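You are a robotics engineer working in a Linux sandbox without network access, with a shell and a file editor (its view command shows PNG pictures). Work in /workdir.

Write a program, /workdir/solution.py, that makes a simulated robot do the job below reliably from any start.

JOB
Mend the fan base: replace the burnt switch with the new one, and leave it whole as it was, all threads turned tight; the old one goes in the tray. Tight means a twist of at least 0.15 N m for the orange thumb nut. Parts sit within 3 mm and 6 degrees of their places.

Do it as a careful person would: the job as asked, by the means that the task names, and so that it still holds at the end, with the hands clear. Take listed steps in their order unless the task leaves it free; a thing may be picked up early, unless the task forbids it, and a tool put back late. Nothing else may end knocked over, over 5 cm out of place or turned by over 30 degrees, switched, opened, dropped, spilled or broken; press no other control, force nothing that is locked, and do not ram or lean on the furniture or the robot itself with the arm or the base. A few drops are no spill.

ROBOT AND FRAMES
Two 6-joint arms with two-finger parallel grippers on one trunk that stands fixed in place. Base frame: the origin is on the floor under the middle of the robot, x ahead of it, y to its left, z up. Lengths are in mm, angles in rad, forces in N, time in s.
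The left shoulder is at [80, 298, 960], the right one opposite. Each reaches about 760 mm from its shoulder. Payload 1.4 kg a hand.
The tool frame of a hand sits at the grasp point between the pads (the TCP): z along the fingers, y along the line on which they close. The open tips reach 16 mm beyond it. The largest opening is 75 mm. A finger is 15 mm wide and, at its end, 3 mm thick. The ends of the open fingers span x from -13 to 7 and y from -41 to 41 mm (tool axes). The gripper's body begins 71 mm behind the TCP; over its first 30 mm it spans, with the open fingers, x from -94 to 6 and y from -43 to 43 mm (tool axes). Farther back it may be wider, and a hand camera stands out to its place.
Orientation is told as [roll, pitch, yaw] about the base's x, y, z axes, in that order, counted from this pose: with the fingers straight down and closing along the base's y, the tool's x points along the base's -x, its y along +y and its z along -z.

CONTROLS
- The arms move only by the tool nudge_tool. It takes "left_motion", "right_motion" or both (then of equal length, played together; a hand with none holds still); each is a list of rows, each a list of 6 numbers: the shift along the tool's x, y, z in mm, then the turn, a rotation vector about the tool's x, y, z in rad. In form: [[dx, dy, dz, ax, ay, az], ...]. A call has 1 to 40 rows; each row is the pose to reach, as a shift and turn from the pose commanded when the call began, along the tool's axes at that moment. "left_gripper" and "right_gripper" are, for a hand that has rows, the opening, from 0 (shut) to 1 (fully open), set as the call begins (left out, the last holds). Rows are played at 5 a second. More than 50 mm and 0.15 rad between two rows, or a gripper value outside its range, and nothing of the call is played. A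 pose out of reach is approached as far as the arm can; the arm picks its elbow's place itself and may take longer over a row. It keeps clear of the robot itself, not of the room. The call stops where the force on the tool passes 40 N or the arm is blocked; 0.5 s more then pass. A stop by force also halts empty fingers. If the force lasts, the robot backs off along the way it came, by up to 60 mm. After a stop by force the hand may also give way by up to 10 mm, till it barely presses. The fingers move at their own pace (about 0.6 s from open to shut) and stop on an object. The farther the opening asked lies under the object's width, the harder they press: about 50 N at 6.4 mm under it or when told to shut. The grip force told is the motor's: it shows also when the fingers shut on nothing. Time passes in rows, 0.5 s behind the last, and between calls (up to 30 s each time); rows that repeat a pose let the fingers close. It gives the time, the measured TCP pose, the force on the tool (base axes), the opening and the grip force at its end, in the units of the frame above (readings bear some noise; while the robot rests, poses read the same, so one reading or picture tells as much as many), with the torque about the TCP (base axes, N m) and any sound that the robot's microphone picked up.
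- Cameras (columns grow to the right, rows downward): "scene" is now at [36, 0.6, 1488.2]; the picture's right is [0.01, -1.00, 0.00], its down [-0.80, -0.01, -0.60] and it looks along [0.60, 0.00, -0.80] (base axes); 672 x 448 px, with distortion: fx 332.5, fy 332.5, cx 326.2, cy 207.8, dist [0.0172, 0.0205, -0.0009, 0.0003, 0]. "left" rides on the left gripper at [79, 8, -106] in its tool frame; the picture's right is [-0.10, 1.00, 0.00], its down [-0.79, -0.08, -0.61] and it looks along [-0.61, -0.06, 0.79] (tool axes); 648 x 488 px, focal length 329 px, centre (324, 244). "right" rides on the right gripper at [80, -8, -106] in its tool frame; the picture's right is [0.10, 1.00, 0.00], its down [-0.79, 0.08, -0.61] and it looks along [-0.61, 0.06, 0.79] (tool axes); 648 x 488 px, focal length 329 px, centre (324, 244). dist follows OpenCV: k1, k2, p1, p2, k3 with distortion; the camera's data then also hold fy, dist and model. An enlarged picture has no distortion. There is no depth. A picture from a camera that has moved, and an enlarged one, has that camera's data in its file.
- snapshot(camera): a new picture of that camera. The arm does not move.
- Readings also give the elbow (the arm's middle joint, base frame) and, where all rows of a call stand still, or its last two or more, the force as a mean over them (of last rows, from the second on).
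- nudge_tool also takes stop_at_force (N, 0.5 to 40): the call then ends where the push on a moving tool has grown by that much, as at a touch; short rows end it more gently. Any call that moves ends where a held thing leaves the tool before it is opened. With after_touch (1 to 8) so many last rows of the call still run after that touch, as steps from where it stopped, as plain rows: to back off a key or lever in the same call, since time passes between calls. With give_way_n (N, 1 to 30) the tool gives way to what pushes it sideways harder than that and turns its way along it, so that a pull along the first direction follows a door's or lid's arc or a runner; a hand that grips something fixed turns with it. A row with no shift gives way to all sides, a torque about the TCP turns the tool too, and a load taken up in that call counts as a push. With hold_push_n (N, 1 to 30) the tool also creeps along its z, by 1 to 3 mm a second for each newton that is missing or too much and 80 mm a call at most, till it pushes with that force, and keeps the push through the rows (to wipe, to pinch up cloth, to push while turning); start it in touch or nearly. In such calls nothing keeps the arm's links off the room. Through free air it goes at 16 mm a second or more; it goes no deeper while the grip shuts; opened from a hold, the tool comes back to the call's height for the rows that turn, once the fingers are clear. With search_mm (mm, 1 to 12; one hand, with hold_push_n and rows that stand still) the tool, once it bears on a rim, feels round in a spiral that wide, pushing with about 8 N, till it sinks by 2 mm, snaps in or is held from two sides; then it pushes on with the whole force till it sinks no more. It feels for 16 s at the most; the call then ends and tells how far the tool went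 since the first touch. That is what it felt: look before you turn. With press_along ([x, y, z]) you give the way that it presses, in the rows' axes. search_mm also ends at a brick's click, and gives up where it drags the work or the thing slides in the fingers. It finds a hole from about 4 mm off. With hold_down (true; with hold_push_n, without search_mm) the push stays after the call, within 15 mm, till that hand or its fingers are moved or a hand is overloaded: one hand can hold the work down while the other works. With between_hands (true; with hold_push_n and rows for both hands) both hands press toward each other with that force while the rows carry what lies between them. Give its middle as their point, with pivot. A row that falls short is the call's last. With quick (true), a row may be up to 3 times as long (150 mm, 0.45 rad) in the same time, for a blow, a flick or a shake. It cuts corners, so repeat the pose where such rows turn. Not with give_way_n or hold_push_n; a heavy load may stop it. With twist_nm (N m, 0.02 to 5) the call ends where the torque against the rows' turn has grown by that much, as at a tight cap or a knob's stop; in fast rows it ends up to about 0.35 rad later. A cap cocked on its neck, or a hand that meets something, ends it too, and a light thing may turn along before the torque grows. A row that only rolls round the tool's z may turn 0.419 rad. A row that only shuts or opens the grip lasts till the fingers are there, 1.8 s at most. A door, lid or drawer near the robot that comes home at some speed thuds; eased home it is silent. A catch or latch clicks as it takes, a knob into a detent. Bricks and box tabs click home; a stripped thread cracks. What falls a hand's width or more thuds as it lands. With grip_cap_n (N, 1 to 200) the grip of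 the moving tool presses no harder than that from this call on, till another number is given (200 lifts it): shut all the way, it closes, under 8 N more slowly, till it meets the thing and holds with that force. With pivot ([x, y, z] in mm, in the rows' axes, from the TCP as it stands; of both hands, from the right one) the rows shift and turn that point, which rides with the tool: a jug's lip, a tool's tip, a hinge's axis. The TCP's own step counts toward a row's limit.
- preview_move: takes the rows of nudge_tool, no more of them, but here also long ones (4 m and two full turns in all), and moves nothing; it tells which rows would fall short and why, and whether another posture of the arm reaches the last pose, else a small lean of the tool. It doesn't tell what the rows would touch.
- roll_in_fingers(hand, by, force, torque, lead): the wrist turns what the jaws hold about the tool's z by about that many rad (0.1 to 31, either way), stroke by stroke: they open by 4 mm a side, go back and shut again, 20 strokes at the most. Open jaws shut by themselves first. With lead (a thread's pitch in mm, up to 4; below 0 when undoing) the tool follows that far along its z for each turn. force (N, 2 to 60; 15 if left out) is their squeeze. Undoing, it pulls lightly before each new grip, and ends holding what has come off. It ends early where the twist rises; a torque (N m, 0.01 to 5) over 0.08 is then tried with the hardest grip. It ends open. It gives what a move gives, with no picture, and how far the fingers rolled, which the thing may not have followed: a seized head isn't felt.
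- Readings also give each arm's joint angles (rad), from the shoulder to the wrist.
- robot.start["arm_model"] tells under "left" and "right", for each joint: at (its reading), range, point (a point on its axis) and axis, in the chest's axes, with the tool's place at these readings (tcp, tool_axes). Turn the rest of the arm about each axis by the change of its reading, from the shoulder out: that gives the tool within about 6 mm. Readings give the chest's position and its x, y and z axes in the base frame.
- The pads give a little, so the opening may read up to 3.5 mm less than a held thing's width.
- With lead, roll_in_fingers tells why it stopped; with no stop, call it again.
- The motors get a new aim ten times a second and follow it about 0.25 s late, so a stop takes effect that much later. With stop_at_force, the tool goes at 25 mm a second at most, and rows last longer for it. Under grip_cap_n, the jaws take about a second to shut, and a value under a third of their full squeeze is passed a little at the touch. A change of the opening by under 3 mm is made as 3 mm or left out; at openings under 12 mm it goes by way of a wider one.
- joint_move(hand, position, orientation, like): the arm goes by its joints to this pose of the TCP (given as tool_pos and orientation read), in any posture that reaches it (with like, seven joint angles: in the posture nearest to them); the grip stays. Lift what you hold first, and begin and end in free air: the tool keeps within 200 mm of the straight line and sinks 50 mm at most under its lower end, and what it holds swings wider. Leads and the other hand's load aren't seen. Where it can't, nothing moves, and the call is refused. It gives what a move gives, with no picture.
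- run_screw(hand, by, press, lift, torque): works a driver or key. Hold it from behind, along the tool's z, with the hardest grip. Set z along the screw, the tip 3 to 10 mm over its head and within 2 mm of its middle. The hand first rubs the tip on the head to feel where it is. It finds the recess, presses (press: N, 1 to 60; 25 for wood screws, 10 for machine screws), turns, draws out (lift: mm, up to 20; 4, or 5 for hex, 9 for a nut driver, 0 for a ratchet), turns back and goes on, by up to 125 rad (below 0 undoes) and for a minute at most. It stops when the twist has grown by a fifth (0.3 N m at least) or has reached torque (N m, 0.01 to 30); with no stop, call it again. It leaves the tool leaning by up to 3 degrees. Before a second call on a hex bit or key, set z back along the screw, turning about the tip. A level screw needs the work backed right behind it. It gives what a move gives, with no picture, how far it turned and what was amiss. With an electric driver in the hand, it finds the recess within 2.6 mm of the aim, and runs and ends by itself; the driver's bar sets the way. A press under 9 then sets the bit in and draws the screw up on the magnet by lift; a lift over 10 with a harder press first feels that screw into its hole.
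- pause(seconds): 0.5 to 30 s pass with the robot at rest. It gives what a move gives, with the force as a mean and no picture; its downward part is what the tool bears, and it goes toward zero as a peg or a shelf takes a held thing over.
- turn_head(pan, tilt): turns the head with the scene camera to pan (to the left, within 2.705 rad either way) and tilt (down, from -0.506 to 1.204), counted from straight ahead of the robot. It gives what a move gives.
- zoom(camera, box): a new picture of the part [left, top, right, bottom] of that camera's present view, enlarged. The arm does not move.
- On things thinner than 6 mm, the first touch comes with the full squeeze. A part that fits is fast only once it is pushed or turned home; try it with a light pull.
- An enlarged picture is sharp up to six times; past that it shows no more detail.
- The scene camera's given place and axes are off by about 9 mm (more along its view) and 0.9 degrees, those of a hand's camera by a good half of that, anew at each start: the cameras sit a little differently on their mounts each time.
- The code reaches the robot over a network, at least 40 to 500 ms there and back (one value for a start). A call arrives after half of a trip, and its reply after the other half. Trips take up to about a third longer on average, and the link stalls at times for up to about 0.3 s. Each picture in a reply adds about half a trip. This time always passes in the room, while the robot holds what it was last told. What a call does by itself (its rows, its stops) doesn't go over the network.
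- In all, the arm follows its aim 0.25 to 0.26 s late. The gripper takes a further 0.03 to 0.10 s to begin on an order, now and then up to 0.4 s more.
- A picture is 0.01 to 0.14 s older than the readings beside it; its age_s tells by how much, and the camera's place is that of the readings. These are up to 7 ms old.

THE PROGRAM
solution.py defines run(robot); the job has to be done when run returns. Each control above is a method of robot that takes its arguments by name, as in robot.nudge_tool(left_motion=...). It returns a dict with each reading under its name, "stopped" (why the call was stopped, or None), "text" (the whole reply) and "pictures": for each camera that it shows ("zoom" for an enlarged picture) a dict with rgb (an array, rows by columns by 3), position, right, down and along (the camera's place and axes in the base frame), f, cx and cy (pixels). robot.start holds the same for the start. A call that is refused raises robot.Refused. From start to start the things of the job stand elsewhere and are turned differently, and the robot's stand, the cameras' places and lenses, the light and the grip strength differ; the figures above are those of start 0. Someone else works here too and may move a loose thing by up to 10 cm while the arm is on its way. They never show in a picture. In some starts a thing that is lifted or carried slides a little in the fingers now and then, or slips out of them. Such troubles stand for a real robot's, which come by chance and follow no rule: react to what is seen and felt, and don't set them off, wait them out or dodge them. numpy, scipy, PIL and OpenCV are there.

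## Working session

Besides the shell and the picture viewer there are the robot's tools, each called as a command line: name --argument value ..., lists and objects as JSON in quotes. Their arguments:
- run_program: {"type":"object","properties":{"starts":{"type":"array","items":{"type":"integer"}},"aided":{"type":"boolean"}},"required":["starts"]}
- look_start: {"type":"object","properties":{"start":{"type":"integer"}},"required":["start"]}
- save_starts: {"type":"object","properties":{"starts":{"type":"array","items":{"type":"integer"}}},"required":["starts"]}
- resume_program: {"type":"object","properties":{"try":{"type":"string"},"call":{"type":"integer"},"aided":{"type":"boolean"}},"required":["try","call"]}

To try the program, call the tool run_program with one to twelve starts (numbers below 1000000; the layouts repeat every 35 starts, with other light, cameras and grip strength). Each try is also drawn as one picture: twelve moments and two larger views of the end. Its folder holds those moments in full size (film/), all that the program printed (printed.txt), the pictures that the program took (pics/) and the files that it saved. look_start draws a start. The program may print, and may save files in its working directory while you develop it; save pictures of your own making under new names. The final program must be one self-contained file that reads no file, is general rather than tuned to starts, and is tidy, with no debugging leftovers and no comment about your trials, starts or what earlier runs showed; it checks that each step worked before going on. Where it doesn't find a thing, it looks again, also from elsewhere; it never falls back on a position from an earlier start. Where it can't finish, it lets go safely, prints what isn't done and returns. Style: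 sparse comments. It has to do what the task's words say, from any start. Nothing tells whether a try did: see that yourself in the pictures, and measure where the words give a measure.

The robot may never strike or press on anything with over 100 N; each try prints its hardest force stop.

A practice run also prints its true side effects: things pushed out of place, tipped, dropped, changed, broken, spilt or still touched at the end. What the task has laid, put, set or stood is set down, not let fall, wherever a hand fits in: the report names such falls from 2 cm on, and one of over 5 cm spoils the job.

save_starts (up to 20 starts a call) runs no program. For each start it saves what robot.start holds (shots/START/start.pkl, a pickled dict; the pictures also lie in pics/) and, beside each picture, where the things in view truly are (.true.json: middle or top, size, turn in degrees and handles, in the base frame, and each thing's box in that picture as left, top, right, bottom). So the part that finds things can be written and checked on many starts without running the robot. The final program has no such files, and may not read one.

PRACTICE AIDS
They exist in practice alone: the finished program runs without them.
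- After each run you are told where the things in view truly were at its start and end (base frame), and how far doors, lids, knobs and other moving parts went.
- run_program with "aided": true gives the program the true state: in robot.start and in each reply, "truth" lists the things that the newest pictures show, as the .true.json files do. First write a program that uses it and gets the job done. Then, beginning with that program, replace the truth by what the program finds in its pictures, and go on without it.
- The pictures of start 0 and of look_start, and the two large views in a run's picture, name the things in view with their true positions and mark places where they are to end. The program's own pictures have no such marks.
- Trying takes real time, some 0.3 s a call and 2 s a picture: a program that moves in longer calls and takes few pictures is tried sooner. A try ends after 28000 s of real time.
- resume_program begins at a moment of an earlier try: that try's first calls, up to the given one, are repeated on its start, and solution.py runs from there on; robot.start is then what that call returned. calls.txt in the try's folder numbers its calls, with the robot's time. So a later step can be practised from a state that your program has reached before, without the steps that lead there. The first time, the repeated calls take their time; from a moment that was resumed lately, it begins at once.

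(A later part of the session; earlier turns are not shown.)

View /tmp/m.png

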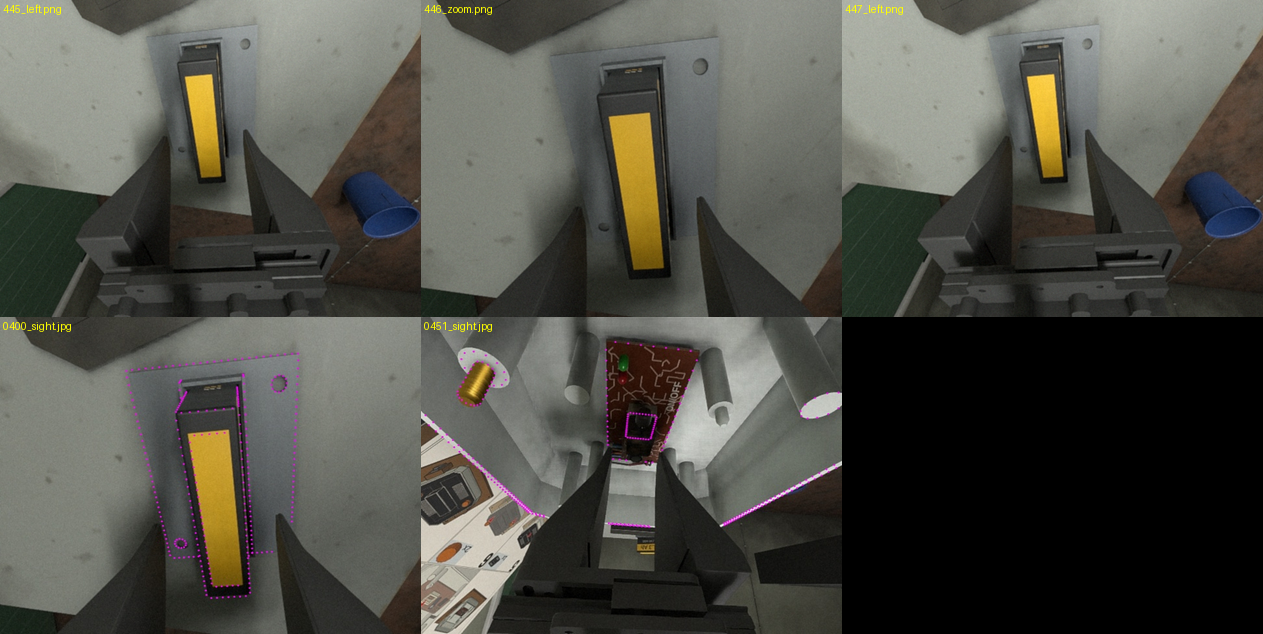

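```bash
cd /workdir; wc -l src/*; cat src/e_parts.py
```

```text
   239 src/a_geom.py
   123 src/b_kin.py
   260 src/c_vis.py
   124 src/d_body.py
   184 src/e_parts.py
   228 src/f_arm.py
   390 src/g_room.py
   282 src/h_plan.py
   280 src/i_hands.py
   300 src/j_job.py
  2410 total


# ---------------------------------------------------------------- the things

STUDS = [(-56., 68.), (56., -68.)]
HALF_TURN = pose(rz(np.pi))
SOCKET = pose(rz(-np.pi / 2), (0, -4, 39))
X_AXIS, Y_AXIS = np.eye(3)[:2]
PITCH, THREAD = 1., 6.


def housing_shape():
    outer, inner = outline(90, 100, 80, 20), outline(86.8, 96.8, 80, 18.4)
    solids = walls(outer, inner, 62) + [block(90, 100, 12, 24, cut=20), block(105, 135, 0, 12), block(23, 54, 24, 30.7),
                                        block(9, 12.5, 30, 39, (0, -4)), post(4.8, 30, 50, (0, 19))]
    marks = Edges().loop(outer, 1, 'pale').loop(inner, -1, 'pale').loop(outline(105, 135, 12), 1, 'orange', 8)
    marks.loop(outline(23, 54, 30.7), -1, 'pale', 6).loop(outline(9.05, 12.55, 39, at=(0, -4)), 1, step=2)
    for x in (1, -1):
        solids.append(block(22, 16, 12, 66, (0, 116 * x)))
        for y in (1, -1):
            solids += [post(5.8, 24, 76, (56 * x, 68 * y)), post(5.4, 24, 66 if x == y else 60, (33 * x, 46 * y))]
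            marks.ring(np.array([56 * x, 68 * y, 76]), 6, 1, 'pale', 12)
    return Shape([(s, None) for s in solids] + [(prism(2.95, 76, 88.7, at, 0.6, 12), 'orange') for at in STUDS], 2, marks)


# Thickens the housing's wall for planning, so that it cannot slip between the points that stand for a hand.
LINING = walls(outline(88, 98, 80, 19), outline(72, 82, 80, 12), 62)
# The hands keep out of the space behind the leaflet, where the table meets the wall.
BACK_WALL = block(200, 900, 0, 900, (590, 0))


def switch_shape(body, top, button):
    """The origin is under the middle of the body, x along the button, with the plug below."""
    along = pose(ry(np.pi / 2), (0, 0, 8))
    plug = Solid(np.r_[outline(8.2, 4.1, 0.5), outline(8.2, 4.1, -5.7), outline(7.1, 3, -7.1)])
    return Shape([(block(11, 8, 0, 16), body), (block(10.15, 8.2, 12.2, 16.3, (1.15, 0)), top), (plug, 'dark'),
                  (prism(4.55, 15.3, 23.2, bevel=0.8).at(along), button), (prism(2.1, 10, 16, n=8).at(along), top)], 1.5)


def cover_shape():
    marks = Edges()
    for x, y in STUDS:
        marks.ring(np.array([x, y, 0]), 4.5, 0, n=12)
    rim = Edges().loop(outline(85.5, 95.5, 0, 17.7), 1, 'dark', 6)
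    return Shape([(block(85.5, 95.5, -4, 0, cut=17.7), 'dark'), (block(18.5, 56, -1, 41), 'dark')], 4, marks, rim)


def battery_shape():
    """The battery in its carrier. They are moved as one, by the walls of the carrier's pocket."""
    pieces = [(block(12, 48.5, 0, 52), 'dark'), (block(8.1, 40, 51, 52.2), 'orange'),
              (block(42, 58, -3, 0), 'dark'), (block(15.3, 52, -1, 11), 'dark')]
    marks = Edges().ring(np.array([33, 46, 0]), 3.8, 0, n=12).ring(np.array([-33, -46, 0]), 3.8, 0, n=12)
    rim = Edges().loop(outline(42, 58, 0), 1, 'dark', 5).loop(outline(8.1, 40, 52.2), 1, 'orange')
    return Shape(pieces, 3.5, marks, rim)


def tray_shape():
    rim = outline(60.3, 45.5, 28, 7)
    solids = walls(rim, outline(55, 40, 28, 6), 28) + [block(56, 41, 0, 4, cut=6)]
    return Shape([(s, None) for s in solids], 4, Edges().loop(rim, 1, 'red'))


def leaflet_shape():
    a, b, c, d = [-96, 210, 2], [-96, -210, 2], [55, -210, 265], [55, 210, 265]
    marks = Edges().line(a, b, UP, n=24).line(b, c, Y_AXIS, n=16).line(c, d, -UP, n=24).line(d, a, -Y_AXIS, n=16)
    return Shape([(Solid([a, b, c, d, [97, 210, 0], [97, -210, 0]]), None)], 4, marks)


class Thing:
    """Something in the room; pose is where it was last seen or put."""

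    def __init__(self, name, shape, at=None):
        self.name, self.shape, self.pose = name, shape, at

    @property
    def solids(self):
        return [] if self.pose is None else placed(self.shape.solids, self.pose)

    @property
    def middle(self):
        return apply(self.pose, self.shape.middle)


class Part(Thing):
    """A thing that is carried.

    downs: the directions that may point down when it lies. holds: for each way of gripping it, the point between
    the pads, the line on which they close, the width there and how far ahead of the TCP that point lies.
    twins: how many turns about its z look alike. lift: how far it goes straight up from its seat.
    mouths: the heights over its seat at which it has to fit over or into something. push: the force that seats it."""

    def __init__(self, name, shape, colour, downs, holds, squeeze, lift, mouths, push, twins=1, step=10 * DEG):
        super().__init__(name, shape)
        self.colour, self.twins, self.step = colour, twins, step
        self.squeeze, self.lift, self.mouths, self.push = squeeze, lift, mouths, push
        self.small = shape.radius < 30
        self.skin = np.concatenate([s.skin(6 if self.small else 16) for s in shape.solids])
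        self.home = self.arm = self.in_hand = self.width = None
        self.reserved = []
        self.seated, self.lost, self.doubt, self.turns = True, False, 4., 0.
        self.rests, self.slack = zip(*[self.resting(unit(down)) for down in downs])
        self.attitudes = [self.all_round(rest[:3, :3]) for rest in self.rests]
        self.ring = round(2 * np.pi / step)
        grips, widths = [], []
        for point, axis, width, ahead in holds:
            for y in (axis, -axis):
                for angle in np.arange(self.ring) * step:
                    z = rot(y * angle) @ (X_AXIS if y[2] else -UP)
                    R = np.c_[np.cross(y, z), y, z]
                    grips.append(pose(R, point - R @ [1, 0, ahead]))
                    widths.append(width)
        self.grips, self.widths = np.array(grips), np.array(widths)
        self.usable = np.array([clearance(apply(G, hand_skin('left', self.opening(w))), shape.solids, 5) > 1
                                for G, w in zip(grips, widths)])

    def all_round(self, R):
        alike = self.twins if abs(R[2, 2]) > 0.99 else 1
        return [rz(yaw) @ R for yaw in np.arange(0, 2 * np.pi / alike - 1e-3, (15 if self.small else 10) * DEG)]

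    def opening(self, width):
        return min(75., width + (14 if self.small else 22))

    def resting(self, down):
        """Its pose when it lies on the face nearest to down, and how far off that it may be let go."""
        hull = Solid(self.shape.corners)
        normal = hull.planes[(hull.planes[:, :3] @ down).argmax(), :3]
        R = swing(normal, -UP)
        centre = max(self.shape.solids, key=lambda s: np.ptp(s.corners, axis=0).prod()).middle
        P = (self.shape.corners - centre) @ R.T
        height = -P[:, 2].min()
        foot = ConvexHull(P[P[:, 2] < 0.4 - height, :2])
        return pose(R, height * UP - R @ centre), 0.55 * np.arctan2(-foot.equations[:, 2].max(), height)

    def slack_at(self, T):
        return self.slack[np.argmax([rest[2, :3] @ T[2, :3] for rest in self.rests])]

    def matches(self, view, fit, blockers):
        """Whether a fit shows this part."""
        if fit.count < 20 or fit.share < 0.3:
            return False
        like = likeness(view, self.shape, fit.T, blockers)
        trace('matches', self, fit, like)  # DEV
        if self.colour == 'dark':
            return like + fit.share > 0.6 or (fit.share > 0.55 and fit.count > 60)
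        return like + fit.share > (0.68 if self.colour == 'orange' else 0.75) or (fit.share > 0.6 and fit.count > 30)

    def right_way(self, view, T, blockers):
        return T

    def nearest_twin(self, T, like):
        return min((T @ pose(rz(2 * np.pi * k / self.twins)) for k in range(self.twins)), key=lambda W: gap(W, like)[1])


def make_switch(name, shape, colour):
    holds = [((0, 0, 9.5), Y_AXIS, 16, 12.5), ((6.1, 0, 8), X_AXIS, 34, 12.5), ((0, 0, 4.6), UP, 23.3, 12.5)]
    return Part(name, shape, colour, [-UP, Y_AXIS, -Y_AXIS, UP, -X_AXIS], holds, 40, 45, [7.1], 33, step=5 * DEG)


class Nut(Part):
    def __init__(self, name):
        holds = [((0, 0, 7.5), rz(a) @ X_AXIS, 25.5, 13.5) for a in (0, 60 * DEG, 120 * DEG)] + [((0, 0, 7.5), UP, 15, 8.)]
        shape, side = Shape([(prism(12.55, 0.5, 13.8, n=24), 'orange')], 2, rough=0.3), rz(97.5 * DEG) @ X_AXIS
        super().__init__(name, shape, 'orange', [-UP, UP, side], holds, 40, 30, [8.7], 4, 12, 5 * DEG)
        self.attitudes = [self.all_round(rx(angle * DEG)) for angle in (0, 90, 20, 45, 65)]

    def right_way(self, view, T, blockers):
        """Its pose in the camera's frame, turned over if need be: the ends look alike but for the hole in the underside."""
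        facing = unit(inv(T)[:3, 3] - self.shape.middle)[2]
        x, y = np.meshgrid(span(8, 0.5), span(8, 0.5))
        face, r = apply(T, np.dstack([x, y, 0 * x + (13.8 if facing > 0 else 0.5)])), np.hypot(x, y)
        light = 8 - view.sample('dark', view.project(face))
        hole = np.percentile(light[r < 3], 25) / np.percentile(light[(r > 5.5) & (r < 8)], 25)
        trace('hole', self, facing, hole)  # DEV
        if abs(facing) < 0.25 or not view.shows(face[r < 4], blockers).all() or (hole < 0.72) == (facing < 0):
            return T
        return T @ shift(*self.shape.middle) @ pose(rx(np.pi)) @ shift(*-self.shape.middle)


def make_cover():
    return Part('cover', cover_shape(), 'dark', [-UP], [((0, 0, 25), X_AXIS, 37, 0.)], 40, 58, [39.2, 12.7], 8, 2)


def make_battery():
    return Part('battery', battery_shape(), 'dark', [-UP], [((0, 0, 22), X_AXIS, 30.6, -4.)], 40, 40, [6], 8, 2)
```

```bash
cd /workdir; cat src/g_room.py
```

```text
# ---------------------------------------------------------------- what is where

CELL = 2.
MAP_X, MAP_Y = np.arange(60, 860, CELL), np.arange(-820, 820, CELL)


def cells(P):
    """The map's cells under some points."""
    i, j = np.round((P[..., 0] - MAP_X[0]) / CELL).astype(int), np.round((P[..., 1] - MAP_Y[0]) / CELL).astype(int)
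    return np.clip(i, 0, len(MAP_X) - 1), np.clip(j, 0, len(MAP_Y) - 1)


def footprint(solids):
    mask = np.zeros((len(MAP_X), len(MAP_Y)), np.uint8)
    for s in solids:
        corners = np.round((s.corners[:, 1::-1] - [MAP_Y[0], MAP_X[0]]) / CELL)
        cv2.fillConvexPoly(mask, cv2.convexHull(corners.astype(np.int32)), 1)
    return mask > 0


def blobs(mask, least=4):
    """The middles and areas of a mask's patches, the largest first."""
    _, _, stats, middles = cv2.connectedComponentsWithStats(mask.astype(np.uint8))
    return sorted([(m, s[4]) for m, s in zip(middles[1:], stats[1:]) if s[4] >= least], key=lambda b: -b[1])


def patches(mask, least, thinnest=4):
    """The separate parts of a mask on the map that have at least that area."""
    labels, _ = ndimage.label(ndimage.binary_opening(mask, iterations=thinnest) if thinnest else mask)
    return [labels == k for k in np.flatnonzero(np.bincount(labels.ravel()) * CELL ** 2 >= least) if k]


def slab(P, height):
    """An upright solid over level points."""
    corners = cv2.approxPolyDP(cv2.convexHull(P[:, :2].astype(np.float32)), 2, True)[:, 0]
    return Solid([(x, y, P[0, 2] + z) for x, y in corners for z in (0, height)])


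class Terrain:
    """The height of the table and of what stands on it."""

    def __init__(self, table, solids):
        self.widened = {}
        self.heights = np.full((len(MAP_X), len(MAP_Y)), table, np.float32)
        for s in solids:
            i, j = np.nonzero(footprint([s]))
            roof = s.planes[s.planes[:, 2] > 0.1]
            z = (-(np.c_[MAP_X[i], MAP_Y[j]] @ roof[:, :2].T + roof[:, 3]) / roof[:, 2]).min(1)
            self.heights[i, j] = np.maximum(self.heights[i, j], np.minimum(z, s.corners[:, 2].max()))

    def above(self, P, margin):
        """How high points are over all that is within the margin sideways."""
        if margin not in self.widened:
            disc = cv2.getStructuringElement(cv2.MORPH_ELLIPSE, (2 * round(margin / CELL) + 1,) * 2)
            self.widened[margin] = cv2.dilate(self.heights, disc)
        return P[..., 2] - self.widened[margin][cells(P)]

    def gaps(self, poses, skin, margin):
        """The same for the lowest point of a skin, at each of many poses."""
        chunks = np.array_split(poses, 1 + len(poses) * len(skin) // 500000)
        return np.concatenate([self.above(skin @ T[:, :3, :3].transpose(0, 2, 1) + T[:, None, :3, 3], margin).min(1) for T in chunks])


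class Room:
    """Keeps track of the things, by the head's camera and the hands'."""

    def __init__(self, robot):
        self.robot = robot
        self.arms = [Arm(robot, hand) for hand in SIDE]
        self.head = np.eye(4)
        self.frame = None
        self.table = shoulder('left')[2]
        self.bare = self.top = np.zeros((len(MAP_X), len(MAP_Y)), bool)
        self.base, self.tray = Thing('fan base', housing_shape()), Thing('tray', tray_shape())
        self.leaflet = Thing('leaflet', leaflet_shape())
        self.clutter = []
        self.nuts = [Nut('near thumb nut'), Nut('far thumb nut')]
        self.cover, self.battery = make_cover(), make_battery()
        self.burnt = make_switch('burnt switch', switch_shape('dark', 'dark', 'dark'), 'dark')
        self.new = make_switch('new switch', switch_shape('blue', 'grey', 'red'), 'blue')
        self.new.seated, self.new.lost = False, True

    @property
    def parts(self):
        return self.nuts + [self.cover, self.battery, self.burnt, self.new]

    def standing(self, but=()):
        """The things whose places are known and that no hand holds."""
        loose = [p for p in self.parts if p.arm is None and not p.lost]
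        return [t for t in [self.base, self.tray, self.leaflet] + self.clutter + loose if t not in but]

    def solids(self, but=()):
        return [s for thing in self.standing(but) for s in thing.solids]

    def trunk(self):
        """The robot's fixed parts, which the room's frame misses by as much as it misses the arms."""
        errors = [arm.error[6:] for arm in self.arms if arm.fixed_at is not None]
        return placed(TRUNK, shift(*0.7 * np.mean(errors or [np.zeros(3)], 0)))

    def fences(self):
        return [] if self.base.pose is None else placed(LINING + [BACK_WALL], self.base.pose)

    def terrain(self, but=()):
        return Terrain(self.table, self.solids(but) + self.trunk() + self.fences())

    def blockers(self, thing=None):
        """What may hide a thing."""
        held = [s for p in self.parts if p.arm and p is not thing for s in placed(p.shape.solids, p.arm.pose @ p.in_hand)]
        return self.solids([thing]) + held

    def robot_solids(self):
        return TRUNK[:1] + TRUNK[2:] + [s for arm in self.arms for s in arm_solids(arm.hand, arm.pose)]

    def support(self, eye, ray, height, solids):
        """The first point on a ray that is no higher than height over the table or anything on it."""
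        reach = min([s.entry(eye, ray[None], height)[0] for s in solids] + [(self.table + height - eye[2]) / min(ray[2], -1e-3)])
        return eye + reach * ray

    # ------------------------------------------------------------ the head's camera

    def scene(self, around=None, margin=20):
        if around is None:
            view = self.frame = View(self.robot.snapshot(camera='scene')['pictures']['scene'])
        else:
            view = View(self.robot.zoom(camera='scene', box=self.frame.box(around, margin))['pictures']['zoom'], self.frame)
        view.cam = view.told @ self.head
        return view

    def face(self, point):
        eye = self.frame.cam[:3, 3]
        down = np.arctan2(eye[2] - point[2], np.hypot(*point[:2]) - np.hypot(*eye[:2]))
        self.robot.turn_head(pan=float(np.arctan2(point[1], point[0])), tilt=float(np.clip(down - 0.1, 0.5, 1.1)))
        return self.scene()

    def set_base(self, T):
        self.base.pose, self.table = T, T[2, 3]
        for nut, (x, y) in zip(self.nuts, STUDS):
            nut.home = T @ shift(x, y, 80)
        self.cover.home = T @ shift(z=80)
        self.battery.home = T @ shift(z=63)
        self.burnt.home = self.new.home = T @ SOCKET
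        for part in self.parts:
            if part.seated:
                part.pose = part.home

    def base_in(self, view, sigmas):
        """The base's fit in a picture of the head's camera, which may be off by the sigmas."""
        T, back = inv(view.cam) @ self.base.pose, inv(view.cam)
        spread = spread_about(inv(T), sigmas) + np.diag(np.square([2, 2, 2, 1e-3, 1e-3, sigmas[3]]))
        return track(view, self.base.shape, T, spread, placed(self.blockers(self.base) + self.robot_solids(), back))

    def spot_base(self, view):
        """Looks for the base by its two thumb nuts."""
        best = (60, None)
        orange = [uv for uv, _ in blobs(view.tint('orange') > 0, 12)[:6]]
        across = np.subtract(STUDS[1], STUDS[0])
        for first, second in itertools.permutations(orange, 2):
            eye = view.cam[:3, 3]
            a, b = view.on_plane([first, second], eye[2] - 1) - eye
            depth = np.linalg.norm(across) / np.linalg.norm(b - a)
            yaw = np.arctan2(*(b - a)[1::-1]) - np.arctan2(across[1], across[0])
            T = pose(rz(yaw), eye + depth * (a + b) / 2 - 88 * UP)
            if 400 < depth < 900 and T[:2, 0] @ T[:2, 3] > 0:
                self.set_base(T)
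                fit = self.base_in(view, [3, 3, 12, .012, .012, .012])
                if fit.share > 0.45 and fit.count > best[0]:
                    best = (fit.count, levelled(view.cam @ fit.T))
        if best[1] is not None:
            self.set_base(best[1])
        return best[1] is not None

    def find_base(self):
        for pan in (None, 0., 0.6, -0.6, 1.2, -1.2):
            if pan is not None:
                self.robot.turn_head(pan=pan, tilt=0.9)
            if not self.spot_base(self.scene()) or not self.spot_base(self.face(self.base.pose[:3, 3])):
                continue
            view = self.scene(apply(self.base.pose, self.base.shape.corners))
            fit = self.base_in(view, [4, 4, 8, .012, .012, .012])
            if fit.share > 0.45:
                view.cam = pose(swing((view.cam @ fit.T)[:3, 2], UP) @ view.cam[:3, :3], view.cam[:3, 3])
                self.head = inv(view.told) @ view.cam
                self.set_base(levelled(view.cam @ fit.T))
                return
        raise Trouble('the fan base is not to be seen')

    def shelf_in(self, view):
        """The robot's shelf, if its edge is in a hand's picture; it is too near for its known place to tell what it hides."""
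        shelf = self.trunk()[0]
        front, _, top = shelf.corners.max(0)
        if view.cam[0, 3] > front + 6:
            return []
        edge, at = Edges().line(-80 * Y_AXIS, 80 * Y_AXIS, n=240), shift(front, view.cam[1, 3], top)
        moves = at @ grid_moves(np.arange(-20, 6, 0.1), turns=span(0.03, 0.006))
        tries = inv(view.cam) @ moves
        inside = view.inside(view.project(edge.P @ tries[:, :3, :3].transpose(0, 2, 1) + tries[:, None, :3, 3])).sum(1)
        scores = score_poses(view, edge, tries, 3.) * len(edge.P) / (inside + 8)
        trace('shelf', round(float(scores.max()), 2), (moves[scores.argmax()] - at)[0, 3].round(1))  # DEV
        return [shelf.at(moves[scores.argmax()] @ inv(at))] if scores.max() > 0.15 else []

    def obstacles(self, view, thing):
        """What may hide a thing from a view, in its camera's frame."""
        return placed(self.blockers(thing) + (self.shelf_in(view) if view.hand else self.robot_solids()), inv(view.cam))

    def search_table(self, view, thing, tries, blur):
        """Finds a thing that stands upright near one of the poses, by its rim."""
        back, others = inv(view.cam), self.obstacles(view, thing)
        scores = score_poses(view, thing.shape.rim.thinned(60), back @ tries, blur)
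        best, least = (0.5, None), 60 if view.hand else 20
        for _ in range(4):
            T = tries[scores.argmax()]
            fit = track(view, thing.shape, back @ T, np.diag(np.square([5, 5, 2.5, .01, .01, .04])), others)
            if fit.count > least and fit.share > best[0]:
                best = (fit.share, levelled(view.cam @ fit.T))
            scores[np.linalg.norm(tries[:, :2, 3] - T[:2, 3], axis=1) < 15] = 0
        trace('search', thing, *best, view)  # DEV
        if best[1] is not None:
            thing.pose = raised(best[1], tries[0, 2, 3] - best[1][2, 3])
        return best[1] is not None

    def find_moved(self, view, thing):
        """Finds a large thing on the table round the place where it was."""
        height, turns = self.table - thing.shape.corners[:, 2].min(), heading(thing.pose) + np.arange(-18, 18) * 5 * DEG
        around = shift(*thing.pose[:2, 3], height) @ grid_moves(span(130, 5), span(130, 5), turns=turns)
        room_left = ndimage.distance_transform_edt(self.top & ~footprint(self.base.solids)) * CELL
        tries = around[room_left[cells(around[:, :3, 3])] > 30]
        return len(tries) > 0 and self.search_table(view, thing, tries, round(max(1.5, 2.5 * view.f / gap(view.cam, thing.pose)[0]), 1))

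    def find_tray(self, view):
        for uv, _ in blobs(view.tint('red') > 0, 100)[:3]:
            at = view.on_plane(uv, self.table + 15) - 15 * UP
            tries = shift(*at) @ grid_moves(span(48, 4), span(48, 4), turns=np.arange(0, np.pi, 5 * DEG))
            if np.linalg.norm(at[:2]) < 900 and self.search_table(view, self.tray, tries, 1.5):
                return True
        return False

    def find_leaflet(self, view):
        tries = self.base.pose @ grid_moves(np.arange(180, 420, 7), span(240, 7), turns=span(0.45, 0.03))
        if not self.search_table(view, self.leaflet, tries, 1.5):
            self.leaflet.pose = None
            self.add_clutter(block(60, 350, 0, 265, (230, 0)).at(self.base.pose))

    def add_clutter(self, solid):
        self.clutter.append(Thing('obstacle', Shape([(solid, None)], 9), np.eye(4)))

    def map_table(self, view):
        """Marks where the bare table is seen, and takes other patches on it for low obstacles."""
        P = np.dstack(np.meshgrid(MAP_X, MAP_Y, [self.table], indexing='ij')).reshape(len(MAP_X), -1, 3)
        uv = view.pixel(P).astype(np.float32)
        hidden = view.mask(self.solids([self.new]) + self.robot_solids(), 2).astype(np.uint8)
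        seen = view.inside(uv) & (cv2.remap(hidden, uv, None, cv2.INTER_NEAREST) == 0)
        r, g, b = (cv2.remap(np.ascontiguousarray(c), uv, None, cv2.INTER_LINEAR) for c in view.channels)
        around = seen & (np.linalg.norm(P - self.base.pose[:3, 3], axis=2) < 260)
        warm, green, light = (x - np.median(x[around]) for x in (ratio(r, b), ratio(g, r), np.log(g + 5)))
        bare = seen & (np.abs(warm) < 0.07) & (np.abs(green) < 0.05) & (np.abs(light) < 0.65)
        bare = np.any([patch for patch in patches(bare, 800) if (around & patch).sum() > 200], 0)
        self.top = footprint([slab(P[bare], 1)])
        self.bare = ndimage.binary_fill_holes(bare)
        for hole in patches(self.bare & ~bare, 2200, 0):
            self.bare &= ~hole
        self.bare &= ~footprint(self.fences())
        wood = seen & (warm > 0.14) & (light > -0.8) & (green < 0) & ndimage.binary_dilation(self.top, iterations=4)
        for patch in patches(wood, 400, 2):
            if patch.sum() * CELL ** 2 < 12000:
                self.add_clutter(slab(view.on_plane(view.pixel(P[patch]), self.table + 5) - 5 * UP, 11.5))
        for patch in patches(seen & (green > 0.1) & ~self.top, 8000):
            self.add_clutter(slab(P[patch], 100))

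    def survey(self):
        self.find_base()
        self.clutter = []
        view = self.scene()
        self.find_leaflet(view)
        if not self.find_tray(view):
            sides = (self.face(apply(self.base.pose, [0, y, 0])) for y in (-400, 400))
            if not any(self.find_tray(side) for side in sides):
                raise Trouble('the tray is not to be seen')
            view = self.face(self.base.middle)
        self.map_table(view)

    # ------------------------------------------------------------ loose parts

    def hints(self, view, part):
        """Points where a part may lie, by patches of its colour that nothing known accounts for."""
        others = self.solids([part])
        alike = [s for t in self.standing([part]) for s, c in zip(t.solids, t.shape.colours) if c == part.colour or t is self.leaflet]
        robot = self.robot_solids() if not view.hand else self.shelf_in(view) + placed(view.hand, view.cam)
        mask = (view.tint(part.colour) > 0) & ~view.mask(alike + robot, 1 if part.colour != 'dark' else 3)
        uv = np.dstack(np.meshgrid(np.arange(view.w), np.arange(view.h)))
        mask &= (self.top | footprint(others))[cells(view.on_plane(uv, self.table + 10))] | view.mask(self.base.solids)
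        if part.colour == 'dark':
            mask = ndimage.binary_opening(mask, iterations=1 if part.small else 2)
        found = []
        for middle, area in blobs(mask)[:40]:
            at = self.support(view.cam[:3, 3], view.cam[:3, :3] @ view.rays(middle), 8 if part.small else 15, others)
            size = area * (apply(inv(view.cam), at)[2] / view.f / part.shape.radius) ** 2
            if 0.08 < size < 6:
                away = 0 if part.pose is None else np.linalg.norm((at - part.middle)[:2])
                found.append((abs(np.log(size / 1.3)) + away / 100, at))
        return [at for _, at in sorted(found, key=lambda pair: pair[0])]

    def places(self, part):
        """Points where a part could lie, the nearest to its last place first."""
        P = np.dstack(np.meshgrid(MAP_X[::10], MAP_Y[::10], [0.], indexing='ij')).reshape(-1, 3)
        terrain = self.terrain([part])
        P[:, 2] = -terrain.above(P, 0) + 8
        P = P[self.top[cells(P)] & (P[:, 2] < self.table + 50) & (terrain.above(P, 6) > -6)]
        last = self.base.middle if part.pose is None else part.middle
        P = P if part.pose is None or last[2] > self.table + 100 else np.r_[[last], P]
        return P[np.argsort(np.linalg.norm((P - last)[:, :2], axis=1))]

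    def unseen(self, view, part, P):
        """Those of some points that a picture does not show well."""
        Pc = apply(inv(view.cam), P)
        near = (Pc[:, 2] < 400) & view.inside(view.project(Pc), 50) if view.hand else True
        return P[~(near & view.shows(Pc, self.obstacles(view, part)))]

    def recognise(self, view, part, at):
        """The pose of a part that lies about at a point, whichever way up; None if it is not there."""
        back, shape, others = inv(view.cam), part.shape, self.obstacles(view, part)
        sigmas = [1.5, 1.5, 5, .15, .15, .12] if part.small else [5, 5, 20, .12, .12, .08]
        found = []
        for _ in range(2):
            for attitudes in part.attitudes:
                tries = [back @ pose(R, at - R @ shape.middle) for R in attitudes]
                for T in likely_poses(view, shape, tries, others, 2 if part.small else 4):
                    middle = apply(T, shape.middle)
                    fit = track(view, shape, T, spread_about(inv(T) @ pose(swing(UP, unit(middle)), middle), sigmas), others)
                    found.append((likeness(view, shape, fit.T, others), fit))
            like, fit = max(found, key=lambda pair: pair[0] + 0.9 * pair[1].share)
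            at = apply(view.cam @ fit.T, shape.middle)
            if fit.share > 0.75 or like < 0.15:
                break
        corners = apply(fit.T, shape.corners)
        whole = not part.small or (view.inside(view.project(corners), -3).all() and max(fit.share, view.shows(corners, others).mean()) > 0.7)
        sure = whole and fit.count > (20 if part.small else 60) and fit.share > (0.5 if part in self.nuts or not part.small else 0.4)
        if not sure or like < (0.25 if part.colour == 'dark' else 0.45 if fit.share < 0.7 else 0.14):
            trace('recognise', part, view, 0, None, like, fit.share)  # DEV
            return None
        T = view.cam @ part.right_way(view, fit.T, others)
        trace('recognise', part, view, 0, T, like, fit.share)  # DEV
        return T if part.pose is None else part.nearest_twin(T, part.pose)

    def borne(self, part, T, eye):
        """A pose seen from a point, moved along the line of sight to the table or a nut's stud if that is near."""
        middle, level = apply(T, part.shape.middle), self.lying(part, T, slack=12)
        ray = unit(middle - eye)
        if level is not None:
            along = (apply(level, part.shape.middle) - middle)[2] / ray[2]
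        else:
            off = (part.home[:3, 3] - middle)[:2]
            along = off @ ray[:2] / (ray[:2] @ ray[:2] + 0.03) * (part in self.nuts and np.linalg.norm(off) < 9)
        return shift(*np.clip(along, -15, 15) * ray) @ T

    def note_seat(self, part):
        """Notes whether a part is in its seat, or a nut on its stud, by where it was seen."""
        if part in self.nuts:
            off = part.middle - apply(part.home, part.shape.middle)
            part.seated = np.linalg.norm(off[:2]) < 4.5 and -4 < off[2] < 11 and abs(part.pose[2, 2]) > np.cos(25 * DEG)
            part.turns = np.clip(off[2] / PITCH, 0, THREAD)
        else:
            off = untwist(inv(part.home) @ part.nearest_twin(part.pose, part.home))
            # The housing's rim makes a seated cover look larger, and so nearer.
            high = 5 if part is self.cover else 2.5
            part.seated = np.linalg.norm(off[:2]) < 2.5 and abs(off[2]) < high and np.linalg.norm(off[3:]) < 4 * DEG
        if part.seated:
            part.pose = part.home

    def out_of_the_way(self, part):
        taken = self.base.solids + [s for other in self.parts if other is not part for s in other.reserved]
        return not (footprint(part.solids) & footprint(taken)).any()

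    def in_tray(self, part):
        """Whether a part lies in the tray."""
        return part.arm is None and not part.lost and (np.abs(apply(inv(self.tray.pose), part.middle)) < (52, 38, 26)).all()

    def lying(self, part, T, within=10 * DEG, slack=9.):
        """The pose at rest on the table that is close to T, if there is one."""
        middle = apply(T, part.shape.middle)
        for rest in part.rests:
            own = -rest[2, :3]
            if part.twins > 2 and abs(own[2]) < 0.5:
                own = -unit(T[2, :3] * [1, 1, 1e-6])
            down, height = T[:3, :3] @ own, apply(rest, part.shape.middle)[2]
            if -down[2] > np.cos(within) and abs(middle[2] - self.table - height) < slack:
                R = swing(down, -UP) @ T[:3, :3]
                return pose(R, np.r_[middle[:2], self.table + height] - R @ part.shape.middle)
        return None
```

```bash
cd /workdir; cat src/i_hands.py
```

```text
# ---------------------------------------------------------------- handling parts

def loose_at(thing, sigmas):
    """The covariance of a thing's pose, from sigmas along and about the room's axes through its middle."""
    return spread_about(inv(thing.pose) @ shift(*thing.middle), sigmas)


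class Hands:
    """Finds, takes, carries and puts down parts, with one arm at a time."""

    def __init__(self, room):
        self.room = room
        self.searched = None

    def load(self, arm):
        return next((part for part in self.room.parts if part.arm is arm), None)

    def travel(self, arm, goal, opening=None):
        part, skin = self.load(arm), hand_skin(arm.hand, max(arm.width, opening or 0))
        if part:
            skin = np.r_[skin, apply(part.in_hand, part.skin)]
        path = route(arm, self.room.terrain(), goal, skin)
        arm.trim, arm.aim = np.zeros(6), goal
        arm.follow(path[:1] + path + path[-1:] + [goal], opening, rest=1, step=22, turn=0.14)

    def rest(self, arm):
        if not arm.resting:
            self.travel(arm, arm.pose_at(Q_REST))
            arm.resting = True

    def use(self, arm):
        """Gets the other arm out of the way; an arm's first task is to see how it stands to the base."""
        room = self.room
        for other in room.arms:
            if other is not arm:
                self.rest(other)
        if arm.fixed_at is None:
            tool, _ = vantage(room, arm, apply(room.base.pose, [0, 0, 80]), 250, [room.base] + room.parts)
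            if tool is not None:
                self.travel(arm, tool, 75)
                if not self.orient(arm):
                    raise Trouble(f'the {arm.hand} hand does not see the base')

    # ------------------------------------------------------------ looking

    def orient(self, arm, view=None):
        base = self.room.base
        return arm.sight(view or arm.picture(), base.shape, base.pose, self.room.blockers(base)) is not None

    def hidden(self, arm, part):
        solids, eye = self.room.solids([part]) + self.room.trunk()[:1], apply(arm.pose, arm.mount[:3, 3])
        return behind(solids, eye, apply(part.pose, part.skin)).mean() > 0.6

    def found(self, part, T, doubt):
        level = self.room.lying(part, T)
        part.pose, part.lost, part.doubt = T if level is None else level, False, doubt
        self.room.note_seat(part)

    def spot(self, view, part, close_up, doubt):
        """Looks for a part in a picture, and in enlarged parts of it."""
        room, self.searched = self.room, view
        if not part.small and room.find_moved(view, part):
            self.found(part, part.pose, doubt)
            return True
        for at in room.hints(view, part)[:3] if part.small or not view.hand else []:
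            T = room.recognise(close_up([at], 1.8 * part.shape.radius), part, at)
            if T is not None:
                self.found(part, room.borne(part, T, view.cam[:3, 3]), doubt)
                return True
        return False

    def look_for(self, arm, part):
        view = arm.picture()
        self.orient(arm, view)
        return self.spot(view, part, arm.close_up, 4)

    def look_at(self, point, part):
        """Looks for a part round a point, with the hand that gets the better view."""
        views = [(arm, *vantage(self.room, arm, point, 190 if part.small else 280, [part])) for arm in self.room.arms]
        arm, tool, _ = min(views, key=lambda view: view[2])
        if tool is None:
            return False
        self.use(arm)
        self.travel(arm, tool, 75)
        return self.look_for(arm, part)

    def search(self, part):
        """Looks for a part with the hand that is out, then with the head, then in the places that the head cannot see."""
        room = self.room
        if any(self.look_for(arm, part) for arm in room.arms if not arm.resting):
            return
        for arm in room.arms:
            self.rest(arm)
        view = room.face(room.base.middle if part.pose is None else part.middle)
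        if self.spot(view, part, room.scene, 7):
            if part.small:
                self.look_at(part.middle, part)
            return
        hints, places, tried = room.hints(view, part)[:4], room.unseen(view, part, room.places(part)), []
        while len(tried) < 20:
            point = next((P for P in [*hints, *places] if all(np.linalg.norm(P - other) > 30 for other in tried)), None)
            if point is None:
                break
            tried.append(point)
            if self.look_at(point, part):
                return
            places = room.unseen(self.searched, part, places)
            hints += room.hints(self.searched, part)[:1] if part.colour != 'dark' else []
        raise Trouble(f'the {part.name} is not to be found')

    def locate(self, arm, part, within):
        """Sees just where a part lies that is expected within so many mm; False if this hand does not see it at all."""
        room = self.room
        self.orient(arm)
        view = arm.close_up(apply(part.pose, part.shape.corners), 8 + 2.5 * within)
        level, turn = room.lying(part, part.pose, 2 * DEG, 1) is not None, min(within / part.shape.radius, 0.12)
        loose = loose_at(part, [within, within] + ([0.3, .004, .004] if level else [within, turn, turn]) + [turn])
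        others = room.obstacles(view, part)
        T = arm.sight(view, part.shape, part.pose, placed(others, view.cam), loose, lambda fit: part.matches(view, fit, others))
        if T is None:
            part.lost = not self.look_for(arm, part)
        else:
            T = view.cam @ part.right_way(view, inv(view.cam) @ T, others)
            level = room.lying(part, T, 4 * DEG, 3)
            part.pose, part.doubt, part.lost = T if level is None else level, 4, False
            trace('located', part.name, part.pose)  # DEV
            room.note_seat(part)
        return not part.lost

    def confirm(self, arm, part, within):
        """Sees where a part has been left, from elsewhere if need be."""
        if not self.locate(arm, part, within):
            self.search(part)

    def locate_tray(self, arm):
        """Sees just where the tray stands, and gives how it has moved."""
        room, tray, before = self.room, self.room.tray, self.room.tray.pose
        view = arm.picture()
        T = arm.sight(view, tray.shape, tray.pose, room.blockers(tray), loose_at(tray, [5, 5, 1, .004, .004, .04]))
        if T is not None:
            tray.pose = raised(levelled(T), room.table - T[2, 3])
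            return tray.pose @ inv(before)
        if not room.find_moved(view, tray):
            self.rest(arm)
            room.find_tray(room.face(tray.middle))
        raise Trouble('the tray is not where it was')

    def measure(self, part):
        """Sees how a part sits in the fingers."""
        arm = part.arm
        view = arm.close_up(apply(arm.pose @ part.in_hand, part.shape.corners), 10)
        pads, others = inv(part.in_hand) @ shift(z=8), self.room.obstacles(view, part)
        for wide in (1, 3):
            spread = spread_about(pads, np.array([1.5 * wide, 0.4, 1.5 * wide, .012, .06 * wide, .012]))
            fit = track(view, part.shape, inv(arm.mount) @ part.in_hand, spread, others)
            trace('measure', part, view, fit)  # DEV
            if part.matches(view, fit, others):
                part.in_hand = arm.mount @ part.right_way(view, fit.T, others)
                return True
        return False

    def observe(self, part):
        """Sees how a held part stands to the base."""
        oriented = self.orient(part.arm)
        self.measure(part)
        if not oriented or part is self.room.cover:
            self.observe_from_above(part)

    def observe_from_above(self, part):
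        """The same with the head's camera, for a part that hides the base from the hand's."""
        room, T = self.room, part.arm.pose @ part.in_hand
        if not room.frame.inside(room.frame.pixel(T[:3, 3]), 90):
            room.face(room.base.middle)
        view = room.scene(np.r_[apply(T, part.shape.corners), apply(room.base.pose, room.base.shape.corners)], 10)
        spread = spread_about(inv(T) @ shift(*T[:3, 3]), [2.5, 2.5, 1.5, .008, .008, .02])
        back = inv(view.cam)
        fit = track(view, part.shape, back @ T, spread, placed(room.robot_solids(), back))
        trace('above', part, view, fit)  # DEV
        if fit.count > 30 and fit.share > 0.45:
            part.arm.amend((view.cam @ fit.T - T)[:3, 3])
            part.in_hand = inv(part.arm.pose) @ view.cam @ fit.T

    # ------------------------------------------------------------ taking and letting go

    def headroom(self, part, tool):
        """How far the tool has to rise for its tips to be over the part."""
        return apply(part.pose, part.shape.corners)[:, 2].max() - apply(tool, [1, 0, 16])[2] + 4

    def check_grip(self, arm, part, width):
        if not -4.5 < arm.width - width < 1.3:
            raise Trouble(f'the fingers missed the {part.name}')

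    def between_pads(self, arm, part, T):
        """A part's pose in the tool frame, once the pads have shut on it at T."""
        held = inv(arm.pose) @ T
        line = held[1, :3]
        axis = unit(line * [1, 1, 0] + [0, 0, round(line[2])]) if part in self.room.nuts else unit(np.round(line))
        R = held[:3, :3] if line @ axis < np.cos(14 * DEG) else swing(held[:3, :3] @ axis, Y_AXIS) @ held[:3, :3]
        pads, across = apply(inv(held), [1, 0, 11]), part.shape.corners @ R[1]
        return pose(R, [1, 0, 11] - R @ pads + Y_AXIS * (R[1] @ pads - (across.min() + across.max()) / 2))

    def hold(self, arm, part, in_hand, width):
        part.arm, part.in_hand, part.width, part.seated, part.lost = arm, in_hand, width, False, False

    def take(self, part, arm, grip, width, opening):
        """Picks a part up; False if it lies so far from where it was thought that the grip has to be chosen anew."""
        self.use(arm)
        planned, seated = part.pose, part.seated
        over = self.headroom(part, planned @ grip)
        self.travel(arm, raised(planned @ grip, over + 22), opening)
        for height, within in ((over, part.doubt), (0, 2)):
            # Should a blind grip fail, the part has to be looked at anew.
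            part.lost = not seated and self.hidden(arm, part)
            if not (self.orient(arm) if seated or part.lost else self.locate(arm, part, within)):
                raise Trouble(f'the {part.name} is not to be seen from the hand')
            moved, turned_by = gap(planned, part.pose)
            if moved > 7 or turned_by > 7 * DEG or part.seated != seated:
                return False
            arm.aim = part.pose @ grip
            arm.settle(raised(arm.aim, height), 1.2 if height else 0.7, 9 if height else over)
        arm.shut(part.squeeze)
        self.check_grip(arm, part, width)
        held = self.between_pads(arm, part, part.pose)
        if not arm.pull(32):
            raise Trouble(f'the {part.name} does not come loose')
        self.hold(arm, part, held, width)
        arm.follow([raised(arm.aim, part.lift)], rest=1, step=8)
        self.measure(part)
        return True

    def let_go(self, part):
        arm = part.arm
        arm.relax()
        part.pose = arm.pose @ part.in_hand
        arm.open(part.opening(part.width))
        part.arm = None
        arm.follow([raised(arm.pose, self.headroom(part, arm.pose) + 12)], rest=1, step=8)

    def put_down(self, part, target, in_tray=False):
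        arm, room = part.arm, self.room
        self.travel(arm, raised(target, 45 if in_tray else 25) @ inv(part.in_hand))
        self.orient(arm)
        self.measure(part)
        if in_tray:
            target = self.locate_tray(arm) @ target
        arm.aim = target @ inv(part.in_hand)
        if not np.isfinite(ease(arm, room.terrain(), raised(arm.aim, 6)[None], part.opening(part.width), 20)[0]):
            raise Trouble(f'the {part.name} has slid in the fingers')
        arm.settle(raised(arm.aim, 8), 2)
        arm.sink(raised(arm.aim, 8), 30, 4)
        if arm.force[2] < 4 or (arm.pose @ part.in_hand)[2, 3] > target[2, 3] + 9:
            raise Trouble(f'the {part.name} did not meet the table where expected')
        self.let_go(part)
        level = room.lying(part, part.pose, 25 * DEG)
        part.pose = part.pose if level is None or in_tray else level
        self.confirm(arm, part, 3)

    def recover(self):
        """Gets the hand that is out into free air, and notes if it has lost what it held."""
        for arm in self.room.arms:
            part = self.load(arm)
            if arm.resting:
                continue
            if arm.aim is not None:
                arm.shunned.append(arm.aim)
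            try:
                if part:
                    arm.shut(part.squeeze)
                if part and abs(arm.width - part.width) > 5:
                    part.width = arm.width
                    if arm.width < 10 or not self.measure(part):
                        part.pose, part.arm, part.lost = arm.pose @ part.in_hand, None, True
                if not self.load(arm):
                    arm.open(min(75, max(arm.width + 10, 30)))
                if arm.pose[2, 3] < self.room.table + 170 and arm.pull(32):
                    arm.follow([raised(arm.pose, 20)], rest=1, step=8)
            except Trouble as trouble:
                print(trouble)
```

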